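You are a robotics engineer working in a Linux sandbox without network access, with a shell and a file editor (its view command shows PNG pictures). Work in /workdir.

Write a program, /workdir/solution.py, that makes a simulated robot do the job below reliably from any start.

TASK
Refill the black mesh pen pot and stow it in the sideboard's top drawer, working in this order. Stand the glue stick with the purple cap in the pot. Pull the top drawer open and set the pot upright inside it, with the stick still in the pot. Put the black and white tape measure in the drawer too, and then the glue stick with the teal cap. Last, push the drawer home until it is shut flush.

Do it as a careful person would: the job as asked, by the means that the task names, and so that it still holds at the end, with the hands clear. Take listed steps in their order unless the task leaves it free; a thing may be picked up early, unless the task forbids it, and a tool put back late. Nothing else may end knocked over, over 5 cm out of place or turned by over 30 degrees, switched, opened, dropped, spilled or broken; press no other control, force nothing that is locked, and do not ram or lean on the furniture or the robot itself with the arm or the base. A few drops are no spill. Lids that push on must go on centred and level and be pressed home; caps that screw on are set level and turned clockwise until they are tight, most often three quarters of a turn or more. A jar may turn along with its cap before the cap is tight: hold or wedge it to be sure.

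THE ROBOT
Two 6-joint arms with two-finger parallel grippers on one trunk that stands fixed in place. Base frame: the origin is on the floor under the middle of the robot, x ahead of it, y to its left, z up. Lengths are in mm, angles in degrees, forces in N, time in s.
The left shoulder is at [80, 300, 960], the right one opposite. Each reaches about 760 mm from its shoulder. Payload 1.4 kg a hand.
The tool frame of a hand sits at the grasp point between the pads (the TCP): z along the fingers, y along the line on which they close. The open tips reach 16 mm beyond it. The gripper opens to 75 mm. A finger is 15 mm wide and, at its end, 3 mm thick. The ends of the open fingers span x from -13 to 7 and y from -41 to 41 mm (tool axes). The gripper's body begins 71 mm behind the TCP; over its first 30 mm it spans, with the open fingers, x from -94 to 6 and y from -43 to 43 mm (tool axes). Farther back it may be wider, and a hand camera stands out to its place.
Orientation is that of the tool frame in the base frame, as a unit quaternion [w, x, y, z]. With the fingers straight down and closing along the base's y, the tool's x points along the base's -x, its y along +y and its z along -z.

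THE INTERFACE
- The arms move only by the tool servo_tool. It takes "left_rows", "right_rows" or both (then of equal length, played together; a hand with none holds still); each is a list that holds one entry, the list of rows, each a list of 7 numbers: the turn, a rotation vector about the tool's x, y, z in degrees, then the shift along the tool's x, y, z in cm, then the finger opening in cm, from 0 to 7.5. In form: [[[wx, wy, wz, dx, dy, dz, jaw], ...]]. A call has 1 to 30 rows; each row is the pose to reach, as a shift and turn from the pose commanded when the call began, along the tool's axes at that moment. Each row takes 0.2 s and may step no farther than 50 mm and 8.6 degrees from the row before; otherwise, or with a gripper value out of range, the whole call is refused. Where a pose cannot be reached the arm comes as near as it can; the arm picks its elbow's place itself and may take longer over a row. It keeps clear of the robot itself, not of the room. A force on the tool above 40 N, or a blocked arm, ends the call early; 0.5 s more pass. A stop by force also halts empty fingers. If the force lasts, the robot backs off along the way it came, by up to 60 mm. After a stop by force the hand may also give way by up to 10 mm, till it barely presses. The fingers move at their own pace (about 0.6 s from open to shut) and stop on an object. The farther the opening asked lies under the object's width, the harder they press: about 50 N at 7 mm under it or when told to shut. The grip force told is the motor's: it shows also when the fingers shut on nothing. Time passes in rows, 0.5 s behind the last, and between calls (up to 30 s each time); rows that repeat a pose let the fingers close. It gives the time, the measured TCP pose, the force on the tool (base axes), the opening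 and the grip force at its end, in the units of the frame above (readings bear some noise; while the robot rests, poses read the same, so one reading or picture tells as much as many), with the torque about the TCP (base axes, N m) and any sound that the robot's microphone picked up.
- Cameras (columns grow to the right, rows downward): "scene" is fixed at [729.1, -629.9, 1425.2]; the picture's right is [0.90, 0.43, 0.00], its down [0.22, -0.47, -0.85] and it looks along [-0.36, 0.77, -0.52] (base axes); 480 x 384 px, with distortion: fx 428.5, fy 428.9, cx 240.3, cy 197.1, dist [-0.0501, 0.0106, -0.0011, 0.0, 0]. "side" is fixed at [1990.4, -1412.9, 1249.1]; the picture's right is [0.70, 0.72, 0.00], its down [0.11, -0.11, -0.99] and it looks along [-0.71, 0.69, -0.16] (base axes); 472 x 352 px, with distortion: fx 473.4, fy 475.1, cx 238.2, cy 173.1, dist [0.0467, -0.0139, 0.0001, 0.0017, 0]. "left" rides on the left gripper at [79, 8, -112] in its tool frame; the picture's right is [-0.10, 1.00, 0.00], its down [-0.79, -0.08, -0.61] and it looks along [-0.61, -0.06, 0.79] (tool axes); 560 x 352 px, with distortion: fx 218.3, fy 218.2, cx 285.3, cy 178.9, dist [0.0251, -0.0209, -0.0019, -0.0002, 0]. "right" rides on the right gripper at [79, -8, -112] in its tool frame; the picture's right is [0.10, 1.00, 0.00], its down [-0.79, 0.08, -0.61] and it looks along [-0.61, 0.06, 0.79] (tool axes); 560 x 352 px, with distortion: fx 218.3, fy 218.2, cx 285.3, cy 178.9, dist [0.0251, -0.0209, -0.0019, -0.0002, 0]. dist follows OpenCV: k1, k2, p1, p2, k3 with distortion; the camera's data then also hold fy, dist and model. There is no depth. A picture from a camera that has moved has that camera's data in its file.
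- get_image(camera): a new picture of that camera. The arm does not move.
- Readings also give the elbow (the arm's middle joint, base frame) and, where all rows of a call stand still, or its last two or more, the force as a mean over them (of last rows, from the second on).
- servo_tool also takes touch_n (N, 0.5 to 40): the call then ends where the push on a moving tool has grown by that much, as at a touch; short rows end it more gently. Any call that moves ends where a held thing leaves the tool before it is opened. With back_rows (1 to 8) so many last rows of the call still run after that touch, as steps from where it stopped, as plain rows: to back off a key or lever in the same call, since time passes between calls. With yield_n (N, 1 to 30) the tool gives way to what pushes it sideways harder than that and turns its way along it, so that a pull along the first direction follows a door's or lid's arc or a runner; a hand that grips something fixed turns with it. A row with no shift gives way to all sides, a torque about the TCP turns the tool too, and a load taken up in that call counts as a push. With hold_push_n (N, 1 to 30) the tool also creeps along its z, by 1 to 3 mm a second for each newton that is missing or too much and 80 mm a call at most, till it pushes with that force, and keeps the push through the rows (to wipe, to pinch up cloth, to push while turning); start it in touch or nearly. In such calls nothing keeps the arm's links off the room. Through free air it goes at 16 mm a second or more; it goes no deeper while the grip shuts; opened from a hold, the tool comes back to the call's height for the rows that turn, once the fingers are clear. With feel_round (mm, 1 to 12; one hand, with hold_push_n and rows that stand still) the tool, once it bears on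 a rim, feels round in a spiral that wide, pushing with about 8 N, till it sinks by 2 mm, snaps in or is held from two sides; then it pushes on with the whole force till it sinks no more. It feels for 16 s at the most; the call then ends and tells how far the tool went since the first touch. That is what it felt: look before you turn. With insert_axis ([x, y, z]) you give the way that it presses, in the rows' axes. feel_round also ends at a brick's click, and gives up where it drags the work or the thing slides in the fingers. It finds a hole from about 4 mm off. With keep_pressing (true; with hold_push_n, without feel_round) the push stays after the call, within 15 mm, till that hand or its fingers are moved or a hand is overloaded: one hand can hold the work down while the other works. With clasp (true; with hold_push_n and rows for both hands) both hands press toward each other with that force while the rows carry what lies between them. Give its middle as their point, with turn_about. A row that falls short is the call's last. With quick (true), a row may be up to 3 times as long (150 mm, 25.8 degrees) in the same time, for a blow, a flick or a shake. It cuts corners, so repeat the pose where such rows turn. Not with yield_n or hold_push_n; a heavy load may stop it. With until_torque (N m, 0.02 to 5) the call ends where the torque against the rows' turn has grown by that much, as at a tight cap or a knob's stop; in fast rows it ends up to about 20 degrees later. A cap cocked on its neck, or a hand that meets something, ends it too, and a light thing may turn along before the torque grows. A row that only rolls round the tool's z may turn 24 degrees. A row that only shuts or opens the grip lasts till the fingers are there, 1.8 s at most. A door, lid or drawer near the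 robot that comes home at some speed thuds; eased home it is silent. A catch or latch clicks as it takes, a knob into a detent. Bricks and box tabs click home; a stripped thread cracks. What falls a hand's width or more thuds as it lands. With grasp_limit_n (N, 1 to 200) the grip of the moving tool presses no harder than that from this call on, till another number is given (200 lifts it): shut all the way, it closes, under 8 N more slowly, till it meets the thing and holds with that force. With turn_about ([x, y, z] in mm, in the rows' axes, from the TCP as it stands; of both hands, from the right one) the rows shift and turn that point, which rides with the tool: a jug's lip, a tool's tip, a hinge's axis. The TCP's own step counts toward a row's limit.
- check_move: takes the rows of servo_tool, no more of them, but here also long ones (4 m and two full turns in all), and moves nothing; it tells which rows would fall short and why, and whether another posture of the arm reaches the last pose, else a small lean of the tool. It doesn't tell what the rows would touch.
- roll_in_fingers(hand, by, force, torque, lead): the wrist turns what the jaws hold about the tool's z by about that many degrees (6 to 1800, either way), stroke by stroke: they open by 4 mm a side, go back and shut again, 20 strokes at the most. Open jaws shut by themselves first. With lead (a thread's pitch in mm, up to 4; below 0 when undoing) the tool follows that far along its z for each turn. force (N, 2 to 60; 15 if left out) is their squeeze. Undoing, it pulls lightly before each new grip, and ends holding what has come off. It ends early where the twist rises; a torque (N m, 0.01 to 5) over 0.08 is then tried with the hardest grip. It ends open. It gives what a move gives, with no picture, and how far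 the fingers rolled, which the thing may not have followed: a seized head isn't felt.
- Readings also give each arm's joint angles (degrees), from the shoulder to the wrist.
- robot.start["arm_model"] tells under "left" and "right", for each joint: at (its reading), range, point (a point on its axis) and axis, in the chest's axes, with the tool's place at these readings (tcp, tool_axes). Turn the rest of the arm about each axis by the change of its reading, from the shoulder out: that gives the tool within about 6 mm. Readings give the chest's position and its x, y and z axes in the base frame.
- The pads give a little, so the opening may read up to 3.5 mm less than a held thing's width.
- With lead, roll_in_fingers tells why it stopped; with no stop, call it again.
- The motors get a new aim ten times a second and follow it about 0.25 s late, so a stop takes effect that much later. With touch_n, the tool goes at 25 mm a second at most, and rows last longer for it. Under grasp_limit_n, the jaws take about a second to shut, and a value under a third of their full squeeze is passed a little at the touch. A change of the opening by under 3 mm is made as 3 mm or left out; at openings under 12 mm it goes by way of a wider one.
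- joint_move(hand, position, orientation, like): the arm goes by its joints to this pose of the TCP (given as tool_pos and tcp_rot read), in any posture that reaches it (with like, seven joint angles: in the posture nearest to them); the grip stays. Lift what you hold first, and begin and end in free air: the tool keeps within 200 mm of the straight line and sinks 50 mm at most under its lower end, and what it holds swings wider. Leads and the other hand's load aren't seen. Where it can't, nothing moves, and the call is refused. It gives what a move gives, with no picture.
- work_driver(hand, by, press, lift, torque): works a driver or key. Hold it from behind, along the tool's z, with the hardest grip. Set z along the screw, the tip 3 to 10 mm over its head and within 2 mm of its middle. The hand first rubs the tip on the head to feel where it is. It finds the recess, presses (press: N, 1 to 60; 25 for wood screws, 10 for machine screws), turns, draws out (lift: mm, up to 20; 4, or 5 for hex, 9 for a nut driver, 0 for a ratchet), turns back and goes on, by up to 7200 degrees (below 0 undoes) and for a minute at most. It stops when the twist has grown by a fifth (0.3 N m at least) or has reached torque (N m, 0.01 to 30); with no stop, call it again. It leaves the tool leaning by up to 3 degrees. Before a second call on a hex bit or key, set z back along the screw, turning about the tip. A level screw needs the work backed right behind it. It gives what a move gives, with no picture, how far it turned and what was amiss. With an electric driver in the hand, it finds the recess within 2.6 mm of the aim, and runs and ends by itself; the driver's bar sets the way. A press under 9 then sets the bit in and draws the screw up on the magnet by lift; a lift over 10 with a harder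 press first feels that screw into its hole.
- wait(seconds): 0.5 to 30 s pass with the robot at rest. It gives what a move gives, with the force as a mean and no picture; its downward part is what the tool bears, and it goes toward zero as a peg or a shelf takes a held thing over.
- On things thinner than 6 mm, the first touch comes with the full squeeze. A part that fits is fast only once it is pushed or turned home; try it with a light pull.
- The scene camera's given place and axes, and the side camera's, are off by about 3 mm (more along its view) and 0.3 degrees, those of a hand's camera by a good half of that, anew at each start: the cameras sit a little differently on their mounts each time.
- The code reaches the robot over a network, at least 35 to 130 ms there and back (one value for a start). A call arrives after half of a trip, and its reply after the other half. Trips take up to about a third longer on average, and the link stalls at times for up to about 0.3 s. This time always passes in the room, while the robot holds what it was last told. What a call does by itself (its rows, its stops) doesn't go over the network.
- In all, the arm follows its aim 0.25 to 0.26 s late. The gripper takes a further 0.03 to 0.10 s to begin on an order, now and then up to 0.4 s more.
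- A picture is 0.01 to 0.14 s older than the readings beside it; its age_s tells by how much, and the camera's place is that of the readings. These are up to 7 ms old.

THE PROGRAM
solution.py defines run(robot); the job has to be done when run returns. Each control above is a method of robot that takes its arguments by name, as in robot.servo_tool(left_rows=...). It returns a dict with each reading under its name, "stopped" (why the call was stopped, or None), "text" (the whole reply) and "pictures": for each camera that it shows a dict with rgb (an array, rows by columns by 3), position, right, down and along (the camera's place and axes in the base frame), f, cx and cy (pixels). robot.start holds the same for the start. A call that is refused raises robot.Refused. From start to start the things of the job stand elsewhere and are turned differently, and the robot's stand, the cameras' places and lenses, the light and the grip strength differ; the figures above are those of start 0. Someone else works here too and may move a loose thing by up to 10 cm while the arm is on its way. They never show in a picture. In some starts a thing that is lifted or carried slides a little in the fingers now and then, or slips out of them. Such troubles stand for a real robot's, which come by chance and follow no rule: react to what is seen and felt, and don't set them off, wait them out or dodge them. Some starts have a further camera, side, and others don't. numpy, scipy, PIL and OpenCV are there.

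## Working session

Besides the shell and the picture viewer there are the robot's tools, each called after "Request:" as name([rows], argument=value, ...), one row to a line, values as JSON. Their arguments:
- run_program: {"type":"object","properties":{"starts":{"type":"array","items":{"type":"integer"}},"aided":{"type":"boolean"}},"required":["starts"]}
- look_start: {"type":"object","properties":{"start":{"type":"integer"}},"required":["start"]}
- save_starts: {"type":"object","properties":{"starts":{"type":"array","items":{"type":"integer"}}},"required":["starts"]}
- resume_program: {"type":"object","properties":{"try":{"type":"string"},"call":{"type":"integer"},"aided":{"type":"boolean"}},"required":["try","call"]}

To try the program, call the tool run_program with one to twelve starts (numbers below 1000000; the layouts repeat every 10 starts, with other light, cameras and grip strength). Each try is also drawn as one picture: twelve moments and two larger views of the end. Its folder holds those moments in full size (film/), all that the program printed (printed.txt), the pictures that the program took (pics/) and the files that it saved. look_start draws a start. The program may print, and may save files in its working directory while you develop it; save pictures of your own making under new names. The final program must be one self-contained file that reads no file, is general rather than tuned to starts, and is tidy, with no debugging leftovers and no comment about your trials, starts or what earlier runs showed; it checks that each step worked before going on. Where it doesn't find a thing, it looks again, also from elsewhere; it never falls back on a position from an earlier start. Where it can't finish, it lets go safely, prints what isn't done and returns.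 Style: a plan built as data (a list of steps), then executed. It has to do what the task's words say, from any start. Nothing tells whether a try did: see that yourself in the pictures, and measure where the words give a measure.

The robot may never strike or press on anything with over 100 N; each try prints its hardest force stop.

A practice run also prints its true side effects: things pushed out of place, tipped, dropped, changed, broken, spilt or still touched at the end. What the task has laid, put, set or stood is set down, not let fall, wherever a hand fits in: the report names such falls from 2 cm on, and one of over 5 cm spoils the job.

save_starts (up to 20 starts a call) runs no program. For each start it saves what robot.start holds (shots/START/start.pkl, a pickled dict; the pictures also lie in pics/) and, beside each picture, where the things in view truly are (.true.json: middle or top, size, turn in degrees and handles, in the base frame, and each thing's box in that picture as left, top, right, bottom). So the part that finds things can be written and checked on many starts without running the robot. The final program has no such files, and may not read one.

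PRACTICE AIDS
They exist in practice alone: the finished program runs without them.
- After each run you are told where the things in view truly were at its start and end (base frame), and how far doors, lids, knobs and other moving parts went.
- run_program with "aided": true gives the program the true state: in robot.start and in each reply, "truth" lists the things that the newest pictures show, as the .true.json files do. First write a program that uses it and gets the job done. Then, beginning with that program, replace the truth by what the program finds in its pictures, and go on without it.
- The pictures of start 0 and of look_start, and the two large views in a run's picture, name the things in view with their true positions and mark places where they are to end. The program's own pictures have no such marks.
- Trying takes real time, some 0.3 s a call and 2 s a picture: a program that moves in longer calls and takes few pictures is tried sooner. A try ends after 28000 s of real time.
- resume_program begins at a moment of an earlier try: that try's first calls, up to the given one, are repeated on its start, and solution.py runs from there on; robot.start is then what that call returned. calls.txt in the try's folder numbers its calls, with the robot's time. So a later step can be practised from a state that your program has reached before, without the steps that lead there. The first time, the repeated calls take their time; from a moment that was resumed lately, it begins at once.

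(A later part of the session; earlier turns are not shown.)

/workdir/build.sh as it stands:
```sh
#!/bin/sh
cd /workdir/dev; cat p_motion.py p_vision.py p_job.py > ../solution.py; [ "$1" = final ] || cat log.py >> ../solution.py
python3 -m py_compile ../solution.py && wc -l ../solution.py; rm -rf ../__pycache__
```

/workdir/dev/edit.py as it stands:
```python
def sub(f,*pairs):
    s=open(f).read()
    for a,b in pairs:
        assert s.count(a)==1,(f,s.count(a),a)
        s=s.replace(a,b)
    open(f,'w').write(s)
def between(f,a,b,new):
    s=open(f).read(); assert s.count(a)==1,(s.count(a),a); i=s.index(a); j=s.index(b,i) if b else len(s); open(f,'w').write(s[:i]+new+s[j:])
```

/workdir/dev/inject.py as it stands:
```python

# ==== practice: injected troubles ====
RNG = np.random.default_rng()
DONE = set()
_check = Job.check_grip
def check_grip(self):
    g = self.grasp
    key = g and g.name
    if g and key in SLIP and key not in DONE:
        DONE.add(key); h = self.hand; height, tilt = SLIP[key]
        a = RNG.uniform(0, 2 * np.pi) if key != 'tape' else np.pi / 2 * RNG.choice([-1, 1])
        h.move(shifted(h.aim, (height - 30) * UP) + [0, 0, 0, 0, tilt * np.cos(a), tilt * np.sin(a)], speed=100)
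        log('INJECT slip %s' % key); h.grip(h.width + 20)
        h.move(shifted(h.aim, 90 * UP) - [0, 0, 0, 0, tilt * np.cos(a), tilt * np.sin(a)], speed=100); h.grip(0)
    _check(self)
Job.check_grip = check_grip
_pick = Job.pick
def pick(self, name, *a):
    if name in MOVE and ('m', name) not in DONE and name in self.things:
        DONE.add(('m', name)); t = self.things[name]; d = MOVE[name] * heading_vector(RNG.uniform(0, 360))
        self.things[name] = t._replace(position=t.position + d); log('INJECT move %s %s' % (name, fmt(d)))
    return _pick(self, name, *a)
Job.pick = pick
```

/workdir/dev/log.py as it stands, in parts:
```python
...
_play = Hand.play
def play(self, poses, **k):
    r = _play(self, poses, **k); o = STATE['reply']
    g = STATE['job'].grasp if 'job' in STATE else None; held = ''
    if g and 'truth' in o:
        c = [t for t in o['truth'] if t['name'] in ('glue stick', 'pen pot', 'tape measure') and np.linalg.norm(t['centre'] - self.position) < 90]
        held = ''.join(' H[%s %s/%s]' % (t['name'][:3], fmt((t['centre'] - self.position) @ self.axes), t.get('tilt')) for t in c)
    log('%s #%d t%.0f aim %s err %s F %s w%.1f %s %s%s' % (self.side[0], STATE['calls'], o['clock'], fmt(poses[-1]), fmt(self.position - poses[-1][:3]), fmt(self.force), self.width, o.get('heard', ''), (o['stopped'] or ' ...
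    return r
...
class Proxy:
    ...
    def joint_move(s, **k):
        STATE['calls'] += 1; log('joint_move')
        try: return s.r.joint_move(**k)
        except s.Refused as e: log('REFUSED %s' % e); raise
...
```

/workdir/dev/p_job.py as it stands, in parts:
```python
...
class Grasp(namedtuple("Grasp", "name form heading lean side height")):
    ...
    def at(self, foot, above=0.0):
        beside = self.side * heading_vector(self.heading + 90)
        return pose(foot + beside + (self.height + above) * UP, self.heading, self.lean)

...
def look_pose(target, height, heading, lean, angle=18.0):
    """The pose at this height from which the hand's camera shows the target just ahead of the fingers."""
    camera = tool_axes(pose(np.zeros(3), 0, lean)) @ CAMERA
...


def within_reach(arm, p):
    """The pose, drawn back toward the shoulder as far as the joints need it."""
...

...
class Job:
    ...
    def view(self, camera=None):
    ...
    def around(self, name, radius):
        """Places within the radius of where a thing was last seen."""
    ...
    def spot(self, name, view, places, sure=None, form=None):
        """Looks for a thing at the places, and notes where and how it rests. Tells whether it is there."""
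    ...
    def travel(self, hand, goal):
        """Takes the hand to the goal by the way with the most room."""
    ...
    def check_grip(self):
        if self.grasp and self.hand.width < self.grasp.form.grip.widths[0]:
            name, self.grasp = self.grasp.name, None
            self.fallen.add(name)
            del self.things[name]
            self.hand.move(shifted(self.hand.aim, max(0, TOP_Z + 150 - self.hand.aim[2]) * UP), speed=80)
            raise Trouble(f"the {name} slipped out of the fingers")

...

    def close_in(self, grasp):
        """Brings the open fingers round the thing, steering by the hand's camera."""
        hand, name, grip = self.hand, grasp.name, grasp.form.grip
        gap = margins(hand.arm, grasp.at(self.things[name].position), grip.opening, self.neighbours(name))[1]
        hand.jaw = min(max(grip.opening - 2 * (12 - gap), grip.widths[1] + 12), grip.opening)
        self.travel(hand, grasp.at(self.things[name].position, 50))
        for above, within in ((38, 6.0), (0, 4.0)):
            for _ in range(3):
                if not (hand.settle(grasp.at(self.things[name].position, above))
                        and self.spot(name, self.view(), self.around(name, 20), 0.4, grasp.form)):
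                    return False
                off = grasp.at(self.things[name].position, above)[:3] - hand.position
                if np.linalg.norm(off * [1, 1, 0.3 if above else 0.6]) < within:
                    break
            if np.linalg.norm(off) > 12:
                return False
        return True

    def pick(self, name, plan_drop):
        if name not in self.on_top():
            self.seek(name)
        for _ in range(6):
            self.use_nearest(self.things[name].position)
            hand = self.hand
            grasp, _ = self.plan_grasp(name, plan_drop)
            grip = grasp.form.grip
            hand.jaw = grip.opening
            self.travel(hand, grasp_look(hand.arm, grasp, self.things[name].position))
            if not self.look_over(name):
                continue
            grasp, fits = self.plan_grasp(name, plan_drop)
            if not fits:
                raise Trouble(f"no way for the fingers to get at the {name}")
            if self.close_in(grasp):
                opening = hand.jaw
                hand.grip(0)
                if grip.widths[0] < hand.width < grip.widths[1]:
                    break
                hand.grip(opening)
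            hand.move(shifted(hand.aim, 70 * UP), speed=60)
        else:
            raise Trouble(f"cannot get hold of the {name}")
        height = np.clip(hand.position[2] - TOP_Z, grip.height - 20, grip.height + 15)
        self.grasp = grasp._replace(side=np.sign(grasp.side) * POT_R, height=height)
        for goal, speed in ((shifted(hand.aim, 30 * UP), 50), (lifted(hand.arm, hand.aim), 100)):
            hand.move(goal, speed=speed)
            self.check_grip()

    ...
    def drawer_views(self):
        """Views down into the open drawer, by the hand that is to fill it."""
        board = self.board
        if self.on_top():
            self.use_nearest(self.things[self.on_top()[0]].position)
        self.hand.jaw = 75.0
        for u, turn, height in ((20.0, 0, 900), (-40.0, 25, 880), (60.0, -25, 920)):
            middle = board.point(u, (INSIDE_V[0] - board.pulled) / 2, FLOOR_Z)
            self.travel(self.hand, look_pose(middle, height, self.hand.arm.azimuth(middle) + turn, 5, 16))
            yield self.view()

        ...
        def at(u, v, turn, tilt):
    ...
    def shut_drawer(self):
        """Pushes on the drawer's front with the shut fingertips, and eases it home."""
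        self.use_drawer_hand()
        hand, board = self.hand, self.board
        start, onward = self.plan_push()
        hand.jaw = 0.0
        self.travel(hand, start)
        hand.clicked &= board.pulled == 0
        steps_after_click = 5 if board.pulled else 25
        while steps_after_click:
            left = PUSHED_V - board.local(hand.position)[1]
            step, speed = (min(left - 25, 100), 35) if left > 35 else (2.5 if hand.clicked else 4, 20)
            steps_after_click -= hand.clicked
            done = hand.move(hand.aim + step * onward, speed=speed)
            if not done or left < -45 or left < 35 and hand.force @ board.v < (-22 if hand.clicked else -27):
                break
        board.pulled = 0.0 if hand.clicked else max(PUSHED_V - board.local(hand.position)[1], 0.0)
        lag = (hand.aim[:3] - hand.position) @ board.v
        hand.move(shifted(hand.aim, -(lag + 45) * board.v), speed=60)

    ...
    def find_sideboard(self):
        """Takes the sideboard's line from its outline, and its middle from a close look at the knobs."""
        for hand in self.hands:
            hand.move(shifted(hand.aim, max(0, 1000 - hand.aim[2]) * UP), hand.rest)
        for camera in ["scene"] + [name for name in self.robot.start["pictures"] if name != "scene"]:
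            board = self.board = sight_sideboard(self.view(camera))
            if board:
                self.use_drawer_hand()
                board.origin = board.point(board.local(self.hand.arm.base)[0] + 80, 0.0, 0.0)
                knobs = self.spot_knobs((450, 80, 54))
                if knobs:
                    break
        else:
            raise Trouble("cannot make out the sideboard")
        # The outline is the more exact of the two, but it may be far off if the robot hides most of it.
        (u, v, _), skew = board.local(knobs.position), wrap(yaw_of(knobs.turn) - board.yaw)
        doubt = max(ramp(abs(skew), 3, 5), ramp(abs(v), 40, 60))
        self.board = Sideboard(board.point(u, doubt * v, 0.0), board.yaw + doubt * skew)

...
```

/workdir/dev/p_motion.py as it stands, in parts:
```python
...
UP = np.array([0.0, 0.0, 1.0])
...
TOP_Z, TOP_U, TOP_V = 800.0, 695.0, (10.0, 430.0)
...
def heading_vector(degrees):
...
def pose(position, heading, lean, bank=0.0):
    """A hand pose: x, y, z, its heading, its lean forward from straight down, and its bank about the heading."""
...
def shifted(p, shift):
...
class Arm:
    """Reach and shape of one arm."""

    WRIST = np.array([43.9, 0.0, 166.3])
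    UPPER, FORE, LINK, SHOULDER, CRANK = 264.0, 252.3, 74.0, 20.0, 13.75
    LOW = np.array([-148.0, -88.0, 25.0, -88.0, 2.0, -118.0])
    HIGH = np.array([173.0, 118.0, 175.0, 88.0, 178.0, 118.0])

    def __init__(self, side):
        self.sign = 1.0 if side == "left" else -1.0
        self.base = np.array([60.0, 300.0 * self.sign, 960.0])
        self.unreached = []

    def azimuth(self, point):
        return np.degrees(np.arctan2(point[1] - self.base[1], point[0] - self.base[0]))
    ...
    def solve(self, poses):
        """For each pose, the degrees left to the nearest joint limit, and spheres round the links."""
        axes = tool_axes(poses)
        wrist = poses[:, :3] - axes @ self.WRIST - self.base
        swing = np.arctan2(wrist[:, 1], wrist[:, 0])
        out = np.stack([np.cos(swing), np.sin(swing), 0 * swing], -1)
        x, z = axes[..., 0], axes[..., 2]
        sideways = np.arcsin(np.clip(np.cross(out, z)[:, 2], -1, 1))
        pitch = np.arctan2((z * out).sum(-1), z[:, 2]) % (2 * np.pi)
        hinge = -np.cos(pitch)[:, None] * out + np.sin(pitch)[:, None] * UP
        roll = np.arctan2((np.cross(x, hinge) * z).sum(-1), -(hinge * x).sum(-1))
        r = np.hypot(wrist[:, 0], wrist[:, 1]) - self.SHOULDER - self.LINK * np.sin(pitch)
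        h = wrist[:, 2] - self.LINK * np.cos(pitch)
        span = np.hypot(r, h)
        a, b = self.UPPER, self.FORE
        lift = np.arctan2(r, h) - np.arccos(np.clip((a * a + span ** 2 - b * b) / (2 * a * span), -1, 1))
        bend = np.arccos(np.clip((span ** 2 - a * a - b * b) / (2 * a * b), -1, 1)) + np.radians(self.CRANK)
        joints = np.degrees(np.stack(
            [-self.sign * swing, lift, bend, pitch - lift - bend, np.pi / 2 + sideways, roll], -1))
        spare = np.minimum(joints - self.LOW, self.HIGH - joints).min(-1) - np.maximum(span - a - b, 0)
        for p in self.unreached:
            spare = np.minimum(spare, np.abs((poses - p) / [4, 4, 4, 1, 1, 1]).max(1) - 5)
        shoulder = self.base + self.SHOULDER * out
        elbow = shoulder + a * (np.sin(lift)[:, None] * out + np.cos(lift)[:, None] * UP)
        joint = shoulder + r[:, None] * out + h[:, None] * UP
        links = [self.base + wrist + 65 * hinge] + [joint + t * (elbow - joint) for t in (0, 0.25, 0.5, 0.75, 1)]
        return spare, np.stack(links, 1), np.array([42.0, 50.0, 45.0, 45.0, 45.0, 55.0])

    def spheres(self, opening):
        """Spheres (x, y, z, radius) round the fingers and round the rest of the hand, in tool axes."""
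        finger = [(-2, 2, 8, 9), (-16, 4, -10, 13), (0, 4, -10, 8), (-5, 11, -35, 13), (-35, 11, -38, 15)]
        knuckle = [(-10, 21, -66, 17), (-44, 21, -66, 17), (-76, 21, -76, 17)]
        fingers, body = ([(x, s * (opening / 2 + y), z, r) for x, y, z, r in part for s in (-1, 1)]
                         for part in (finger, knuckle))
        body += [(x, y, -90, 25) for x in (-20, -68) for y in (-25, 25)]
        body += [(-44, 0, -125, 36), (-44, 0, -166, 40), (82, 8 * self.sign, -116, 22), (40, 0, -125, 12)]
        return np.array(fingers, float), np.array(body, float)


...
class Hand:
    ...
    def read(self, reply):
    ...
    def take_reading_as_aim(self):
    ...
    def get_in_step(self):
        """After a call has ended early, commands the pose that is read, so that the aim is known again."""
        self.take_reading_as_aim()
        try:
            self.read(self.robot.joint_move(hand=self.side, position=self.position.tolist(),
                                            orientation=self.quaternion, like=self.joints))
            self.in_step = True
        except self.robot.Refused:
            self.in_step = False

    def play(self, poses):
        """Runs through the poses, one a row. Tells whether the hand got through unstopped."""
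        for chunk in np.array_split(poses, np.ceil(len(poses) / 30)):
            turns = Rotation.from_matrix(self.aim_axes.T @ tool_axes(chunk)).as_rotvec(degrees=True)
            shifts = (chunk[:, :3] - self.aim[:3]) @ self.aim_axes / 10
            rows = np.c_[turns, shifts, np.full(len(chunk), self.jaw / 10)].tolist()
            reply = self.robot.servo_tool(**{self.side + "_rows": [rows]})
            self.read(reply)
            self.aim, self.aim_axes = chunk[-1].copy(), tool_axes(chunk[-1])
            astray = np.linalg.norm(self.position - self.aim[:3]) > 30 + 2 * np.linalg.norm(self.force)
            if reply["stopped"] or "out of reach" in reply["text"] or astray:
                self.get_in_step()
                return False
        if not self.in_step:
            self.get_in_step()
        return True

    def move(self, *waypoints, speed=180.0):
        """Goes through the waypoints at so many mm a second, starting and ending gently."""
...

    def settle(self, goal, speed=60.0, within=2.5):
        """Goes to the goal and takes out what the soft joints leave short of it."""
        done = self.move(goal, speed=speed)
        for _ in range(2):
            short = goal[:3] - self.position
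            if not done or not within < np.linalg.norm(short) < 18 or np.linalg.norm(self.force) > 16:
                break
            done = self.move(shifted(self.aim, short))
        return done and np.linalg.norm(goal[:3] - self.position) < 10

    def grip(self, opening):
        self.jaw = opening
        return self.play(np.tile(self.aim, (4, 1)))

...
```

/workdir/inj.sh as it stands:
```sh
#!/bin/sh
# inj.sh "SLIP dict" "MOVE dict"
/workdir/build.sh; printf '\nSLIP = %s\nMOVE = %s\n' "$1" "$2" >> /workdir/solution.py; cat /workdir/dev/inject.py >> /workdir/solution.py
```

```bash
cd /workdir/dev && cp p_motion.py p_motion_v3.py && cp p_job.py p_job_v3.py && cp p_vision.py p_vision_v3.py && cat edit.py fake.py t32.py push.py | head -150
```

```text
def sub(f,*pairs):
    s=open(f).read()
    for a,b in pairs:
        assert s.count(a)==1,(f,s.count(a),a)
        s=s.replace(a,b)
    open(f,'w').write(s)
def between(f,a,b,new):
    s=open(f).read(); assert s.count(a)==1,(s.count(a),a); i=s.index(a); j=s.index(b,i) if b else len(s); open(f,'w').write(s[:i]+new+s[j:])
from lib import *
import lib
exec(compile(open('/workdir/dev/p_job.py').read(),'p_job','exec'),globals())
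def fake_job(origin,pulled=0.,things={},yaw=-45.):
    st=pickle.load(open('/workdir/shots/0/start.pkl','rb')); r=type('R',(),dict(start=st,Refused=Exception)); j=Job(r)
    j.board=Sideboard(np.r_[origin[:2],0.],yaw,pulled); j.things=dict(things); return j
from fake import *
from multiprocessing import Pool
RANGE={'pot':((-180,-60),(44,220)),'purple stick':((-380,-100),(70,300)),'tape':((-540,-340),(55,220)),'teal stick':((-440,-170),(120,270))}
RAD={'pot':42,'purple stick':14,'teal stick':14,'tape':38}
def layout(seed,move):
    r=np.random.default_rng(seed); org=[(565,70),(529,105),(494,140),(565,140),(600,105),(529,175)][r.integers(6)]
    j=fake_job(np.array(org,float)); b=j.board
    j.things['bottle']=Sighting(b.point(-270.,361.,800.),yaws(-45)[0],1,FORMS['bottle'][0]); j.things['sponge']=Sighting(b.point(-270.,101.,800.),yaws(-45)[0],1,FORMS['sponge'][0])
    moved=list(RANGE)[r.integers(4)] if move else None
    for n,(U,V) in RANGE.items():
        while True:
            p=b.point(r.uniform(*U),r.uniform(*V),800.)
            if n==moved: p=p+r.uniform(30,100)*heading_vector(r.uniform(0,360))
            if not 10+RAD[n]<b.local(p)[1]<400: continue
            if distance(p+12*UP,sum((thing_solids(t) for t in j.things.values()),[]))>RAD[n]+(12 if n==moved else 25): break
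        j.things[n]=Sighting(p,yaws(r.uniform(0,360))[0],1,FORMS[n][0])
    j.home=j.things['purple stick'].position
    return j,org,moved
def one(a):
    j,org,moved=layout(*a); b=j.board; out=[]
    for n,wish in (('purple stick',None),('pot',(100,135)),('tape',(10,180)),('teal stick',(-40,125))):
        f=j.things[n].position; j.hand=min(j.hands,key=lambda h:np.linalg.norm(f-h.arm.base)); arm=j.hand.arm
        drop=j.plan_insertion if wish is None else (lambda g:j.plan_place(g,wish))
        g,fits=j.plan_grasp(n,drop); sol=[p for p in j.solids(n) if p[-1]>TOP_Z]
        sp,gap=margins(arm,np.array([g.at(f),g.at(f,40),grasp_look(arm,g,f),lifted(arm,g.at(f))]),min(g.form.grip.opening,g.form.grip.widths[1]+12),sol)
        d=drop(g)[0]
        if not fits or gap.min()<6 or sp.min()<3 or d<0: out.append('%s%s %s at %s fits %d gap %s spare %s drop %.0f lean %d'%(j.hand.side[0],'*'*(n==moved),n,b.local(f)[:2].round(),fits,gap.round(),sp.round(),d,g.lean))
        del j.things[n]; b.pulled=245.
    return a,org,out
if __name__=='__main__':
    for move in (0,1):
        R=Pool(2).map(one,[(s+1000*move,move) for s in range(int(sys.argv[1]))]); print('move',move,sum(bool(r[2]) for r in R),'of',len(R))
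        for a,org,out in R:
            if out: print(a[0],org,' | '.join(out))
import re,sys,numpy as np
for run in sys.argv[1:]:
    t=open(f'/workdir/runs/{run}/log.txt').read(); t=t[t.index('=== shut_drawer (' if '=== shut_drawer (' in t else '=== '):]
    print(run); o=[]
    for l in t.split('\n'):
        if 'drawer top' in l or 'T top' in l: o.append('T'+l.split('slid')[-1])
        m=re.match(r'\s*r #(\d+) t(\d+) aim \[(.*?)\] err \[(.*?)\] F \[(.*?)\] w(\S+)(.*)',l)
        if m and float(m[6])<1:
            a,e,F=(np.array(m[k].split(),float) for k in (3,4,5)); V=np.array([.7071,.7071,0])
            o.append('%s:%.0f(%.0f,z%.0f,F%.0f)%s%s'%(m[1],(a[:3]+e)@V,-e@V,e[2],-F@V,' CLICK' if 'click' in m[7] else '',' STOP'+re.search(r'row (\d+)',m[7])[1]+'\n' if 'stopped' in m[7] else ''))
    print(' '.join(o))
```

```bash
cd /workdir/dev && cat > e50.py <<'EOF'
from edit import *
sub('p_motion.py',
("""    UPPER, FORE, LINK, SHOULDER, CRANK = 264.0, 252.3, 74.0, 20.0, 13.75
""","""    UPPER, FORE, LINK, SHOULDER, CRANK = 264.0, 252.3, 74.0, 20.0, 13.75
    SPAN = UPPER + FORE - 4
"""),
("""        spare = np.minimum(joints - self.LOW, self.HIGH - joints).min(-1) - np.maximum(span - a - b, 0)
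""","""        spare = np.minimum(np.minimum(joints - self.LOW, self.HIGH - joints).min(-1), 1 + (self.SPAN - span) / 2)
"""),
("""    def spheres(self, opening):
""","""    def unstretched(self, poses):
        \"\"\"The poses, drawn toward the shoulder where they would bring the elbow too near to straight.\"\"\"
        x, y, h = (self.solve(poses)[1][:, 1] - self.base).T
        excess = np.hypot(x, y) - self.SHOULDER - np.sqrt(np.maximum(self.SPAN ** 2 - h ** 2, 0))
        return poses - np.maximum(excess, 0)[:, None] * pose(heading_vector(np.degrees(np.arctan2(y, x))), 0, 0)

    def spheres(self, opening):
"""),
("""            self.read(self.robot.joint_move(hand=self.side, position=self.position.tolist(),
                                            orientation=self.quaternion, like=self.joints))
            self.in_step = True
        except self.robot.Refused:
            self.in_step = False
""","""            reply = self.robot.joint_move(hand=self.side, position=self.position.tolist(),
                                          orientation=self.quaternion, like=self.joints)
        except self.robot.Refused:
            self.in_step = False
            return
        self.read(reply)
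        self.in_step = True
        if reply["stopped"]:
            self.take_reading_as_aim()
"""),
("np.array_split(poses, np.ceil(len(poses) / 30))","np.array_split(self.arm.unstretched(poses), np.ceil(len(poses) / 30))"),
)
between('p_motion.py','    def settle(self','    def grip(self','''    def rise(self, height):
        """Goes straight up to the height, unless the hand is there already."""
        return self.move(shifted(self.aim, max(height - self.aim[2], 0) * UP), speed=70)

    def settle(self, goal, speed=60.0):
        """Goes to the goal and takes out what the soft joints leave short of it. A stretched arm overshoots."""
        done, before = self.move(goal, speed=speed), np.zeros(3)
        for _ in range(3):
            short = goal[:3] - self.position
            aim = shifted(self.aim, 0.4 * short if short @ before < 0 else short)
            blocked = np.linalg.norm(aim - goal) > 18 or np.linalg.norm(self.force) > 16
            if not done or blocked or np.linalg.norm(short) < 2.5:
                break
            done, before = self.move(aim), short
        return done and np.linalg.norm((goal[:3] - self.position) * [1, 1, 0.7]) < 10

''')
sub('p_job.py',
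("self.hand.move(shifted(self.hand.aim, max(0, TOP_Z + 150 - self.hand.aim[2]) * UP), speed=80)","self.hand.rise(TOP_Z + 150)"),
("""        self.travel(hand, grasp.at(self.things[name].position, 50))
        for above, within in ((38, 6.0), (0, 4.0)):
            for _ in range(3):
                if not (hand.settle(grasp.at(self.things[name].position, above))
                        and self.spot(name, self.view(), self.around(name, 20), 0.4, grasp.form)):
                    return False
                off = grasp.at(self.things[name].position, above)[:3] - hand.position
                if np.linalg.norm(off * [1, 1, 0.3 if above else 0.6]) < within:
                    break
            if np.linalg.norm(off) > 12:
                return False
        return True
""","""        self.travel(hand, self.over(grasp, 50))
        for above, weight, within in ((38, 0.3, 6.0), (0, 0.6, 4.0)):
            for _ in range(3):
                if not (hand.settle(self.over(grasp, above))
                        and self.spot(name, self.view(), self.around(name, 20), 0.4, grasp.form)):
                    return False
                off = np.linalg.norm((self.over(grasp, above)[:3] - hand.position) * [1, 1, weight])
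                if off < within:
                    break
            if off > 11:
                return False
        return True
"""),
("""    def close_in(self, grasp):
""","""    def over(self, grasp, above):
        \"\"\"The pose so far above the grasp. One that is to be clear of the thing errs on the high side.\"\"\"
        foot = self.things[grasp.name].position
        return grasp.at(foot, above and above + max(TOP_Z - foot[2], 0))

    def close_in(self, grasp):
"""),
("""                hand.grip(opening)
            hand.move(shifted(hand.aim, 70 * UP), speed=60)
""","""                hand.grip(opening)
            hand.rise(self.over(grasp, 55)[2])
"""),
("""        steps_after_click = 5 if board.pulled else 25
        while steps_after_click:
""","""        steps_after_click = 5 if board.pulled else 25
        for _ in range(50):
"""),
("""            if not done or left < -45 or left < 35 and hand.force @ board.v < (-22 if hand.clicked else -27):
""","""            pressing = left < 35 and hand.force @ board.v < (-22 if hand.clicked else -27)
            if pressing or not done or not steps_after_click or left < -45:
"""),
("hand.move(shifted(hand.aim, max(0, 1000 - hand.aim[2]) * UP), hand.rest)","hand.move(shifted(hand.aim, max(1000 - hand.aim[2], 0) * UP), hand.rest)"),
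)
sub('log.py',("""    r = _play(self, poses, **k); o = STATE['reply']
""","""    cl = np.linalg.norm(self.arm.unstretched(poses) - poses, axis=1).max(); poses_ = poses; poses = self.arm.unstretched(poses)
    r = _play(self, poses_, **k); o = STATE['reply']
"""),("held + ('' if r else ' RESYNC')","held + ('' if r else ' RESYNC') + (' CLAMP %.0f' % cl if cl > 0.3 else '')"))
EOF
python3 e50.py && cd .. && ./build.sh && cd dev && OMP_NUM_THREADS=1 timeout 560 python3 t32.py 80
```

```text
1451 ../solution.py
move 0 1 of 80
10 (600, 105) l purple stick at [-187.  264.] fits 1 gap [  4.  26.  37. 103.] spare [15.  9. 38. 14.] drop 77 lean 50
move 1 6 of 80
1009 (600, 105) l purple stick at [-119.   83.] fits 1 gap [ 59.  62. 124. 138.] spare [70. 70. 45. 59.] drop -134 lean 50
1010 (600, 105) l purple stick at [-265.  200.] fits 1 gap [ 42.  69.  81. 144.] spare [69. 71. 45. 60.] drop -149 lean 50
1012 (600, 105) l tape at [-400.  176.] fits 1 gap [ 0.  8. 67. 79.] spare [46. 38. 26. 22.] drop 76 lean 20
1043 (600, 105) l tape at [-393.   89.] fits 1 gap [ 2. 19. 59. 85.] spare [31. 30. 12. 12.] drop 76 lean 20
1065 (529, 175) l tape at [-431.  187.] fits 1 gap [-2.  7. 38. 69.] spare [36. 28. 16. 12.] drop 78 lean 10
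1077 (600, 105) l purple stick at [-125.   90.] fits 1 gap [ 61.  65. 122. 138.] spare [70. 70. 45. 59.] drop -132 lean 50
```

```bash
cd /workdir/dev && cat > e51.py <<'EOF'
from edit import *
sub('p_job.py',
("""            self.travel(self.hand, look_pose(middle, height, self.hand.arm.azimuth(middle) + turn, 5, 16))
""","""            self.travel(self.hand, within_reach(arm, look_pose(middle, height, arm.azimuth(middle) + turn, 5, 16)))
"""),
("""        self.hand.jaw = 75.0
        for u, turn, height""","""        self.hand.jaw, arm = 75.0, self.hand.arm
        for u, turn, height"""))
EOF
python3 e51.py && cd .. && ./inj.sh "{'tape':(70,20),'teal stick':(70,20)}" "{}" && cat dev/troubles.py
```

```text
1451 ../solution.py
import re,sys,glob,numpy as np
for f in sorted(sum((glob.glob(f'/workdir/runs/{r}*/log.txt') for r in sys.argv[1:]),[])):
    t=open(f,errors='replace').read(); out=[]
    step=''
    for l in t.split('\n'):
        if l.startswith('=== ') and '->' not in l: step=l[4:40]
        if '< look_over' in l and 'False' in l: out.append(f'[{step}] look_over False')
        if '< close_in' in l and 'False' in l: out.append(f'[{step}] close_in False')
        if 'TROUBLE' in l: out.append(f'[{step}] '+l.strip())
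        if 'RESYNC' in l: out.append(f'[{step}] resync '+l.strip()[:12]+(' STOP '+l[l.index('stopped'):][:70] if 'stopped' in l else ''))
        if 'thud' in l: out.append(f'[{step}] thud')
        if '-> False' in l: out.append(l[:40])
    print(f.split('/')[-2],'; '.join(out))
```

Request:
run_program(starts=[135,137,145,147], aided=true)

```text
start 135: the program ran to its end; ended at 441 s after 253 calls; force stops 0; side effects: none; picture: runs/029_start135/film.png
truly, at the start (base frame, mm): glue stick middle [482.0, 421.0, 848.0], turned -102.0 degrees; pen pot middle [527.0, 244.0, 849.0], turned -132.0 degrees; top craft sideboard drawer middle [639.0, 215.0, 630.0], slid to 0.0 (shut 0.0, open 308.0); tape measure middle [396.0, 527.0, 833.0], turned 91.0 degrees; glue stick middle [525.0, 371.0, 848.0], turned 1.0 degrees; sponge middle [410.0, 368.0, 816.0]; spray bottle trigger middle [568.0, 577.0, 1025.0], turned to -0.0 degrees (shut 0.0, open 20.0); spray bottle middle [594.0, 552.0, 935.0], turned -45.0 degrees
truly, at the end (base frame, mm): glue stick middle [682.0, 130.0, 628.0], turned -128.0 degrees; pen pot middle [684.0, 121.0, 624.0], turned -173.0 degrees; top craft sideboard drawer middle [639.0, 215.0, 630.0], slid to -0.0 (shut 0.0, open 308.0); tape measure middle [637.0, 221.0, 609.0], turned -60.0 degrees; glue stick middle [572.0, 227.0, 588.0], turned 26.0 degrees; sponge middle [410.0, 368.0, 816.0]; spray bottle trigger middle [568.0, 577.0, 1025.0], turned to -0.0 degrees (shut 0.0, open 20.0); spray bottle middle [594.0, 552.0, 935.0], turned -45.0 degrees
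truly, parts that move: top craft sideboard drawer slides from 0 (shut) to 308 (open) mm: 0 at the start, 0 to 236.5 on the way, -0 at the end; spray bottle trigger turns from 0 (shut) to 20 (open) degrees: -0 at the start, -0 to -0 on the way, -0 at the end; glue gun trigger slides from 0 (shut) to 10 (open) mm: -0 at the start, -0 to -0 on the way, -0 at the end; hot glue stick slides from 0 (shut) to 29 (open) mm: 0 at the start, 0 to 0 on the way, 0 at the end; glue gun switch slides from 0 (shut) to 10 (open) mm: 0 at the start, 0 to 0 on the way, 0 at the end; middle craft sideboard drawer slides from 0 (shut) to 308 (open) mm: 0 at the start, 0 to 0 on the way, 0 at the end; right craft sideboard door turns from 0 (shut) to 108 (open) degrees: 0 at the start, 0 to 0 on the way, 0 at the end
put the tape measure in the drawer: the tape slipped out of the fingers
put the teal glue stick in the drawer: the teal stick slipped out of the fingers

start 137: the program ran to its end; ended at 861 s after 512 calls; force stops 0; side effects: none; picture: runs/029_start137/film.png
truly, at the start (base frame, mm): glue stick middle [528.0, 493.0, 848.0], turned -143.0 degrees; pen pot middle [602.0, 397.0, 849.0], turned -37.0 degrees; top craft sideboard drawer middle [675.0, 250.0, 630.0], slid to 0.0 (shut 0.0, open 308.0); tape measure middle [274.0, 526.0, 833.0], turned -75.0 degrees; glue stick middle [411.0, 554.0, 848.0], turned 87.0 degrees; sponge middle [445.0, 403.0, 816.0]; spray bottle trigger middle [603.0, 613.0, 1025.0], turned to -0.0 degrees (shut 0.0, open 20.0); spray bottle middle [629.0, 587.0, 935.0], turned -45.0 degrees
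truly, at the end (base frame, mm): glue stick middle [733.0, 172.0, 628.0], turned 107.0 degrees; pen pot middle [730.0, 171.0, 624.0], turned -148.0 degrees; top craft sideboard drawer middle [675.0, 250.0, 630.0], slid to -0.0 (shut 0.0, open 308.0); tape measure middle [676.0, 271.0, 592.0], turned 123.0 degrees; glue stick middle [606.0, 241.0, 588.0], turned 10.0 degrees; sponge middle [445.0, 403.0, 816.0]; spray bottle trigger middle [603.0, 613.0, 1025.0], turned to -0.0 degrees (shut 0.0, open 20.0); spray bottle middle [629.0, 587.0, 935.0], turned -45.0 degrees
truly, parts that move: top craft sideboard drawer slides from 0 (shut) to 308 (open) mm: 0 at the start, 0 to 266.2 on the way, -0 at the end; spray bottle trigger turns from 0 (shut) to 20 (open) degrees: -0 at the start, -0 to -0 on the way, -0 at the end; glue gun trigger slides from 0 (shut) to 10 (open) mm: -0 at the start, -0 to -0 on the way, -0 at the end; hot glue stick slides from 0 (shut) to 29 (open) mm: 0 at the start, 0 to 0 on the way, 0 at the end; glue gun switch slides from 0 (shut) to 10 (open) mm: 0 at the start, 0 to 0 on the way, 0 at the end; middle craft sideboard drawer slides from 0 (shut) to 308 (open) mm: 0 at the start, 0 to 0 on the way, 0 at the end; craft scale tare button slides from 0 (shut) to 2 (open) mm: -0 at the start, -0 to -0 on the way, -0 at the end; left craft sideboard door turns from 0 (shut) to 108 (open) degrees: 0 at the start, 0 to 0 on the way, 0 at the end
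put the tape measure in the drawer: the tape slipped out of the fingers
put the teal glue stick in the drawer: the teal stick slipped out of the fingers
put the teal glue stick in the drawer: cannot get hold of the teal stick
put the teal glue stick in the drawer: cannot get hold of the teal stick
put the teal glue stick in the drawer: cannot get hold of the teal stick

start 145: the program ran to its end; ended at 428 s after 232 calls; force stops 0; side effects: none; picture: runs/029_start145/film.png
truly, at the start (base frame, mm): glue stick middle [482.0, 421.0, 848.0], turned -102.0 degrees; pen pot middle [527.0, 244.0, 849.0], turned -132.0 degrees; top craft sideboard drawer middle [639.0, 215.0, 630.0], slid to 0.0 (shut 0.0, open 308.0); tape measure middle [396.0, 527.0, 833.0], turned 91.0 degrees; glue stick middle [525.0, 371.0, 848.0], turned 1.0 degrees; sponge middle [410.0, 368.0, 816.0]; spray bottle trigger middle [568.0, 577.0, 1025.0], turned to -0.0 degrees (shut 0.0, open 20.0); spray bottle middle [594.0, 552.0, 935.0], turned -45.0 degrees
truly, at the end (base frame, mm): glue stick middle [690.0, 136.0, 628.0], turned -93.0 degrees; pen pot middle [693.0, 135.0, 624.0], turned -145.0 degrees; top craft sideboard drawer middle [639.0, 215.0, 630.0], slid to -0.0 (shut 0.0, open 308.0); tape measure middle [641.0, 230.0, 609.0], turned -45.0 degrees; glue stick middle [584.0, 208.0, 588.0], turned -142.0 degrees; sponge middle [410.0, 368.0, 816.0]; spray bottle trigger middle [568.0, 577.0, 1025.0], turned to -0.0 degrees (shut 0.0, open 20.0); spray bottle middle [594.0, 552.0, 935.0], turned -45.0 degrees
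truly, parts that move: top craft sideboard drawer slides from 0 (shut) to 308 (open) mm: 0 at the start, 0 to 249.1 on the way, -0 at the end; spray bottle trigger turns from 0 (shut) to 20 (open) degrees: -0 at the start, -0 to -0 on the way, -0 at the end; glue gun trigger slides from 0 (shut) to 10 (open) mm: -0 at the start, -0 to -0 on the way, -0 at the end; hot glue stick slides from 0 (shut) to 29 (open) mm: 0 at the start, 0 to 0 on the way, 0 at the end; glue gun switch slides from 0 (shut) to 10 (open) mm: 0 at the start, 0 to 0 on the way, 0 at the end; middle craft sideboard drawer slides from 0 (shut) to 308 (open) mm: 0 at the start, 0 to 0 on the way, 0 at the end; craft scale tare button slides from 0 (shut) to 2 (open) mm: -0 at the start, -0 to -0 on the way, -0 at the end
put the tape measure in the drawer: the tape slipped out of the fingers
put the teal glue stick in the drawer: the teal stick slipped out of the fingers

start 147: the program ran to its end; ended at 836 s after 488 calls; force stops 0; side effects: glue stick was dropped, not set down; glue stick was let fall 9 cm into its place; picture: runs/029_start147/film.png
truly, at the start (base frame, mm): glue stick middle [528.0, 493.0, 848.0], turned -143.0 degrees; pen pot middle [602.0, 397.0, 849.0], turned -37.0 degrees; top craft sideboard drawer middle [675.0, 250.0, 630.0], slid to 0.0 (shut 0.0, open 308.0); tape measure middle [274.0, 526.0, 833.0], turned -75.0 degrees; glue stick middle [411.0, 554.0, 848.0], turned 87.0 degrees; sponge middle [445.0, 403.0, 816.0]; spray bottle trigger middle [603.0, 613.0, 1025.0], turned to -0.0 degrees (shut 0.0, open 20.0); spray bottle middle [629.0, 587.0, 935.0], turned -45.0 degrees
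truly, at the end (base frame, mm): glue stick middle [550.0, -18.0, 628.0], turned 110.0 degrees; pen pot middle [543.0, -15.0, 624.0], turned -144.0 degrees; top craft sideboard drawer middle [486.0, 62.0, 630.0], slid to 266.0 (shut 0.0, open 308.0); top craft sideboard drawer inside top [527.0, 103.0, 576.0], turned -45.0 degrees; tape measure middle [481.0, 93.0, 609.0], turned 123.0 degrees; glue stick middle [483.0, 505.0, 813.0], turned 63.0 degrees; sponge middle [445.0, 403.0, 816.0]; spray bottle trigger middle [603.0, 613.0, 1025.0], turned to -0.0 degrees (shut 0.0, open 20.0); spray bottle middle [629.0, 587.0, 935.0], turned -45.0 degrees
truly, parts that move: top craft sideboard drawer slides from 0 (shut) to 308 (open) mm: 0 at the start, 0 to 266 on the way, 266 at the end; spray bottle trigger turns from 0 (shut) to 20 (open) degrees: -0 at the start, -0 to -0 on the way, -0 at the end; glue gun trigger slides from 0 (shut) to 10 (open) mm: -0 at the start, -0 to -0 on the way, -0 at the end; hot glue stick slides from 0 (shut) to 29 (open) mm: 0 at the start, 0 to 0 on the way, 0 at the end; glue gun switch slides from 0 (shut) to 10 (open) mm: 0 at the start, 0 to 0 on the way, 0 at the end; middle craft sideboard drawer slides from 0 (shut) to 308 (open) mm: 0 at the start, 0 to 0 on the way, 0 at the end; craft scale tare button slides from 0 (shut) to 2 (open) mm: -0 at the start, -0 to -0 on the way, -0 at the end; left craft sideboard door turns from 0 (shut) to 108 (open) degrees: 0 at the start, 0 to 0 on the way, 0 at the end
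put the tape measure in the drawer: the tape slipped out of the fingers
put the teal glue stick in the drawer: the teal stick slipped out of the fingers
put the teal glue stick in the drawer: cannot get hold of the teal stick
put the teal glue stick in the drawer: cannot get hold of the teal stick
put the teal glue stick in the drawer: cannot get hold of the teal stick
put the teal glue stick in the drawer: cannot get hold of the teal stick
put the teal glue stick in the drawer: cannot get hold of the teal stick
Not done: put the teal glue stick in the drawer; push the drawer shut; take the hands clear
```

```bash
cd /workdir && python3 dev/troubles.py 029 | cut -c1-900; grep -a -c CLAMP runs/029*/log.txt; n=$(grep -a -n "INJECT slip teal" runs/029_start147/log.txt | cut -d: -f1); grep -a -v "   T " runs/029_start147/log.txt | awk -v n=$n 'f{print} /INJECT slip teal/{f=1}' | head -90 | cut -c1-220
```

```text
029_start135 [stow (tape,(10,180))] resync l #126 t214 ; [stow (tape,(10,180))] !! TROUBLE the tape slipped out of the fingers; [stow (teal stick,(-40,125))] resync l #181 t310 ; [stow (teal stick,(-40,125))] !! TROUBLE the teal stick slipped out of the fingers
029_start137 [stow (tape,(10,180))] !! TROUBLE the tape slipped out of the fingers; [stow (teal stick,(-40,125))] resync l #169 t305 ; [stow (teal stick,(-40,125))] !! TROUBLE the teal stick slipped out of the fingers; [stow (teal stick,(-40,125))] close_in False; [stow (teal stick,(-40,125))] close_in False; [stow (teal stick,(-40,125))] close_in False; [stow (teal stick,(-40,125))] close_in False; [stow (teal stick,(-40,125))] close_in False; [stow (teal stick,(-40,125))] close_in False; [stow (teal stick,(-40,125))] !! TROUBLE cannot get hold of the teal stick; [stow (teal stick,(-40,125))] close_in False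; [stow (teal stick,(-40,125))] close_in False; [stow (teal stick,(-40,125))] close_in False; [stow (teal stick,(-40,125))] close_in False; [stow (teal stick,(-40,125))] close_in False; [stow (teal stick,(-40,125))] close_in False; [stow (teal stick,(-40,125))] !! TROUBLE cannot get h
029_start145 [stow (tape,(10,180))] !! TROUBLE the tape slipped out of the fingers; [stow (teal stick,(-40,125))] !! TROUBLE the teal stick slipped out of the fingers
029_start147 [stow (tape,(10,180))] !! TROUBLE the tape slipped out of the fingers; [stow (teal stick,(-40,125))] !! TROUBLE the teal stick slipped out of the fingers; [stow (teal stick,(-40,125))] close_in False; [stow (teal stick,(-40,125))] close_in False; [stow (teal stick,(-40,125))] close_in False; [stow (teal stick,(-40,125))] close_in False; [stow (teal stick,(-40,125))] close_in False; [stow (teal stick,(-40,125))] close_in False; [stow (teal stick,(-40,125))] !! TROUBLE cannot get hold of the teal stick; [stow (teal stick,(-40,125))] close_in False; [stow (teal stick,(-40,125))] close_in False; [stow (teal stick,(-40,125))] close_in False; [stow (teal stick,(-40,125))] close_in False; [stow (teal stick,(-40,125))] close_in False; [stow (teal stick,(-40,125))] close_in False; [stow (teal stick,(-40,125))] !! TROUBLE cannot get hold of the teal stick; [stow (teal stick,(-40,125))
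runs/029_start135/log.txt:1
runs/029_start137/log.txt:1
runs/029_start145/log.txt:1
runs/029_start147/log.txt:0
 l #166 t300 aim [413.9 560.7 947.7 36.8 22.1 -19.9] err [-1.9 -0.9 -8.3] F [0.5 -0.6 -1.1] w43.2  
 l #167 t302 aim [413.9 560.7 1037.7 36.8 20.0 0.0] err [-0.6 1.3 2.8] F [-5.2 -3.5 -3.5] w43.2  
 l #168 t304 aim [413.9 560.7 1037.7 36.8 20.0 0.0] err [-1.0 1.4 2.7] F [-2.5 -1.6 -2.6] w0.0  
 l #169 t305 aim [413.9 560.7 1037.7 36.8 20.0 0.0] err [-1.0 1.4 2.7] F [-2.1 -2.3 -1.7] w0.0  
 !! TROUBLE the teal stick slipped out of the fingers
=== stow (teal stick,(-40,125))
> pick (teal stick,.)
 > seek (teal stick)
  > travel (left,[270.0 390.0 1040.0 20.0 20.0 0.0])
   l #170 t308 aim [270.0 390.0 1040.0 20.0 20.0 0.0] err [3.1 1.7 1.3] F [1.0 1.5 1.6] w0.0  
  > travel (right,[270.0 -390.0 1040.0 -20.0 20.0 0.0])
  snap 32 scene
  < spot (teal stick,.,[65.9 631.0 800.0 70.1 635.3 800.0]) True S(lying [480.3 504.1 799.9] yaw-28 tilt0 q0.82) raw S([480.3 504.1 799.9] yaw-28 tilt0 q0.82) droop [1.1 0.6 0.1]
 < plan_grasp (teal stick,.) ((teal stick,form,-28.1,35,0,20),True) 
 > travel (left,[346.5 575.5 949.9 -28.1 35.0 0.0])
  l #172 t313 aim [346.5 575.5 949.9 -28.1 35.0 0.0] err [-0.3 -0.4 1.6] F [-1.6 -4.3 -1.7] w44.2  
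 > look_over (teal stick)
  snap 33 left
  < spot (teal stick,.,[340.3 364.1 800.0 340.3 369.1 800.0]) True S(lying [485.4 513.6 803.9] yaw-27 tilt0 q0.63) raw S([480.7 515.8 798.7] yaw-27 tilt2 q0.63) droop [1.1 0.6 0.1]
 < look_over  True 
 < plan_grasp (teal stick,.) ((teal stick,form,-27.4,35,0,20),True) 
 > close_in ((teal stick,form,-27.4,35,0,20))
  > travel (left,[485.4 513.6 873.9 -27.4 35.0 0.0])
   l #174 t318 aim [485.4 513.6 873.9 -27.4 35.0 0.0] err [-2.7 -0.5 4.3] F [-5.0 -2.3 -0.3] w44.2  
  l #175 t320 aim [485.4 513.6 861.9 -27.4 35.0 0.0] err [1.5 2.2 8.2] F [-0.6 0.2 2.0] w44.2  
  l #176 t321 aim [483.9 511.4 853.8 -27.4 35.0 0.0] err [2.2 2.2 7.6] F [-0.7 0.0 1.6] w44.2  
  snap 34 left
  < spot (teal stick,.,[465.4 493.6 800.0 465.4 498.6 800.0],0.4,form) True S(lying [486.9 510.8 801.8] yaw-28 tilt0 q0.58) raw S([485.3 511.7 801.8] yaw-28 tilt2 q0.58) droop [1.1 0.6 0.1]
  l #178 t323 aim [486.9 510.8 821.8 -27.4 35.0 0.0] err [0.8 1.9 8.0] F [-1.2 0.1 1.9] w44.2  
  l #179 t324 aim [486.1 508.9 813.9 -27.4 35.0 0.0] err [1.4 2.5 7.2] F [-2.8 -2.2 3.0] w44.2  
  snap 35 left
  < spot (teal stick,.,[466.9 490.8 800.0 466.9 495.8 800.0],0.4,form) False S(lying [486.9 510.8 801.8] yaw-28 tilt0 q0.58) raw S([476.8 494.8 796.5] yaw-52 tilt0 q0.25) droop [1.1 0.6 0.1]
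 < close_in  False 
 l #181 t327 aim [486.1 508.9 876.8 -27.4 35.0 0.0] err [-3.7 -1.3 -9.4] F [0.4 0.8 -1.8] w44.2  
 < plan_grasp (teal stick,.) ((teal stick,form,-27.6,35,0,20),True) 
 > travel (left,[352.6 581.1 951.8 -27.6 35.0 0.0])
  l #182 t330 aim [352.6 581.1 951.8 -27.6 35.0 0.0] err [-2.2 -1.3 -7.1] F [-0.2 1.2 -2.3] w44.2  
 > look_over (teal stick)
  snap 36 left
  < spot (teal stick,.,[346.9 370.8 800.0 346.9 375.8 800.0]) True S(lying [512.5 496.5 784.4] yaw-25 tilt0 q0.61) raw S([509.6 498.0 780.8] yaw-25 tilt1 q0.61) droop [1.1 0.6 0.1]
 < look_over  True 
 < plan_grasp (teal stick,.) ((teal stick,form,-25.2,35,0,20),True) 
 > close_in ((teal stick,form,-25.2,35,0,20))
  > travel (left,[512.5 496.5 870.0 -25.2 35.0 0.0])
   l #184 t335 aim [512.5 496.5 870.0 -25.2 35.0 0.0] err [-2.1 -0.3 5.4] F [-4.1 -0.6 0.0] w40.3  
  l #185 t337 aim [512.5 496.5 858.0 -25.2 35.0 0.0] err [1.4 1.8 7.7] F [-0.7 0.3 1.2] w40.3  
  l #186 t338 aim [511.1 494.8 850.3 -25.2 35.0 0.0] err [-0.0 1.5 6.8] F [-0.5 1.3 2.1] w40.3  
  snap 37 left
  < spot (teal stick,.,[492.5 476.5 800.0 492.5 481.5 800.0],0.4,form) True S(lying [487.8 510.5 801.1] yaw-27 tilt0 q0.53) raw S([486.4 511.4 802.0] yaw-27 tilt2 q0.53) droop [1.1 0.6 0.1]
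  l #188 t340 aim [487.8 510.5 859.1 -25.2 35.0 0.0] err [1.1 0.9 -4.4] F [3.8 2.5 -1.1] w40.3  
  l #189 t341 aim [486.7 509.5 863.5 -25.2 35.0 0.0] err [0.8 0.8 -4.3] F [5.0 2.4 -1.1] w40.3  
  snap 38 left
  < spot (teal stick,.,[467.8 490.5 800.0 467.8 495.5 800.0],0.4,form) True S(lying [485.3 513.7 803.2] yaw-27 tilt0 q0.60) raw S([483.7 514.1 803.3] yaw-27 tilt2 q0.60) droop [1.1 0.6 0.1]
  l #191 t344 aim [485.3 513.7 823.2 -25.2 35.0 0.0] err [0.2 0.8 7.0] F [-0.1 -0.2 0.9] w40.3  
  l #192 t345 aim [485.1 512.8 816.1 -25.2 35.0 0.0] err [-0.5 1.5 6.6] F [0.5 -0.3 1.6] w40.3  
  snap 39 left
  < spot (teal stick,.,[465.3 493.7 800.0 465.3 498.7 800.0],0.4,form) False S(lying [485.3 513.7 803.2] yaw-27 tilt0 q0.60) raw S([483.2 514.3 802.5] yaw-27 tilt1 q0.28) droop [1.1 0.6 0.1]
 < close_in  False 
 l #194 t347 aim [485.1 512.8 878.2 -25.2 35.0 0.0] err [-2.9 -0.5 -9.7] F [2.9 0.9 -3.2] w40.3  
 < plan_grasp (teal stick,.) ((teal stick,form,-27.2,35,0,20),True) 
 > travel (left,[350.5 583.0 953.2 -27.2 35.0 0.0])
  l #195 t351 aim [350.5 583.0 953.2 -27.2 35.0 0.0] err [-1.7 0.5 -6.9] F [-0.2 0.4 -2.5] w44.2  
 > look_over (teal stick)
  snap 40 left
  < spot (teal stick,.,[345.3 373.7 800.0 345.3 378.7 800.0]) True S(lying [489.3 510.8 799.0] yaw-28 tilt0 q0.62) raw S([486.4 512.2 795.6] yaw-28 tilt1 q0.62) droop [1.1 0.6 0.1]
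 < look_over  True 
 < plan_grasp (teal stick,.) ((teal stick,form,-27.9,35,0,20),True) 
 > close_in ((teal stick,form,-27.9,35,0,20))
  > travel (left,[489.3 510.8 870.0 -27.9 35.0 0.0])
   l #197 t356 aim [489.3 510.8 870.0 -27.9 35.0 0.0] err [-4.0 0.5 5.2] F [-1.2 -0.9 0.5] w44.2  
  l #198 t358 aim [489.3 510.8 858.0 -27.9 35.0 0.0] err [1.4 2.8 8.9] F [1.0 0.0 2.8] w44.2  
  l #199 t359 aim [487.9 507.9 849.1 -27.9 35.0 0.0] err [1.4 2.3 7.6] F [-0.4 0.6 0.9] w44.2  
  snap 41 left
  < spot (teal stick,.,[469.3 490.8 800.0 469.3 495.8 800.0],0.4,form) True S(lying [486.9 510.8 801.8] yaw-28 tilt0 q0.57) raw S([485.4 511.5 801.9] yaw-28 tilt2 q0.57) droop [1.1 0.6 0.1]
  l #201 t361 aim [486.9 510.8 821.8 -27.9 35.0 0.0] err [2.2 1.4 8.3] F [-0.4 -0.2 2.0] w44.2  
  l #202 t362 aim [484.7 509.3 813.4 -27.9 35.0 0.0] err [2.3 1.4 7.8] F [2.6 2.7 2.5] w44.2  
  snap 42 left
  < spot (teal stick,.,[466.9 490.8 800.0 466.9 495.8 800.0],0.4,form) False S(lying [486.9 510.8 801.8] yaw-28 tilt0 q0.57) raw S([476.7 495.8 796.4] yaw-51 tilt0 q0.23) droop [1.1 0.6 0.1]
 < close_in  False 
 l #204 t365 aim [484.7 509.3 876.8 -27.9 35.0 0.0] err [-2.9 -1.6 -8.2] F [5.2 2.8 -1.6] w44.2  
 < plan_grasp (teal stick,.) ((teal stick,form,-27.7,35,0,20),True) 
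 > travel (left,[352.6 581.2 951.8 -27.7 35.0 0.0])
  l #205 t368 aim [352.6 581.2 951.8 -27.7 35.0 0.0] err [-3.3 -1.1 -7.4] F [0.2 -1.5 -2.3] w44.2  
 > look_over (teal stick)
  snap 43 left
  < spot (teal stick,.,[346.9 370.8 800.0 346.9 375.8 800.0]) True S(lying [491.3 509.8 798.1] yaw-28 tilt0 q0.61) raw S([488.1 511.4 794.3] yaw-28 tilt1 q0.61) droop [1.1 0.6 0.1]
 < look_over  True 
 < plan_grasp (teal stick,.) ((teal stick,form,-28.0,35,0,20),True) 
 > close_in ((teal stick,form,-28.0,35,0,20))
  > travel (left,[491.3 509.8 870.0 -28.0 35.0 0.0])
```

```bash
cd /workdir/dev && cat m.py | head -30; python3 m.py 2 1.5 029_start147:33 029_start147:34 029_start147:35 029_start137:36
```

```text
# m.py cols scale run:n run:n ...
from lib import *
from util import mont
cols,k=int(sys.argv[1]),float(sys.argv[2]); ims=[]
for a in sys.argv[3:]:
    run,n=a.split(':'); ims.append(draw(snap_view(load(run,int(n))),[],None,k=k))
mont(ims,'/workdir/view/a.png',cols,1,labels=sys.argv[3:])
```

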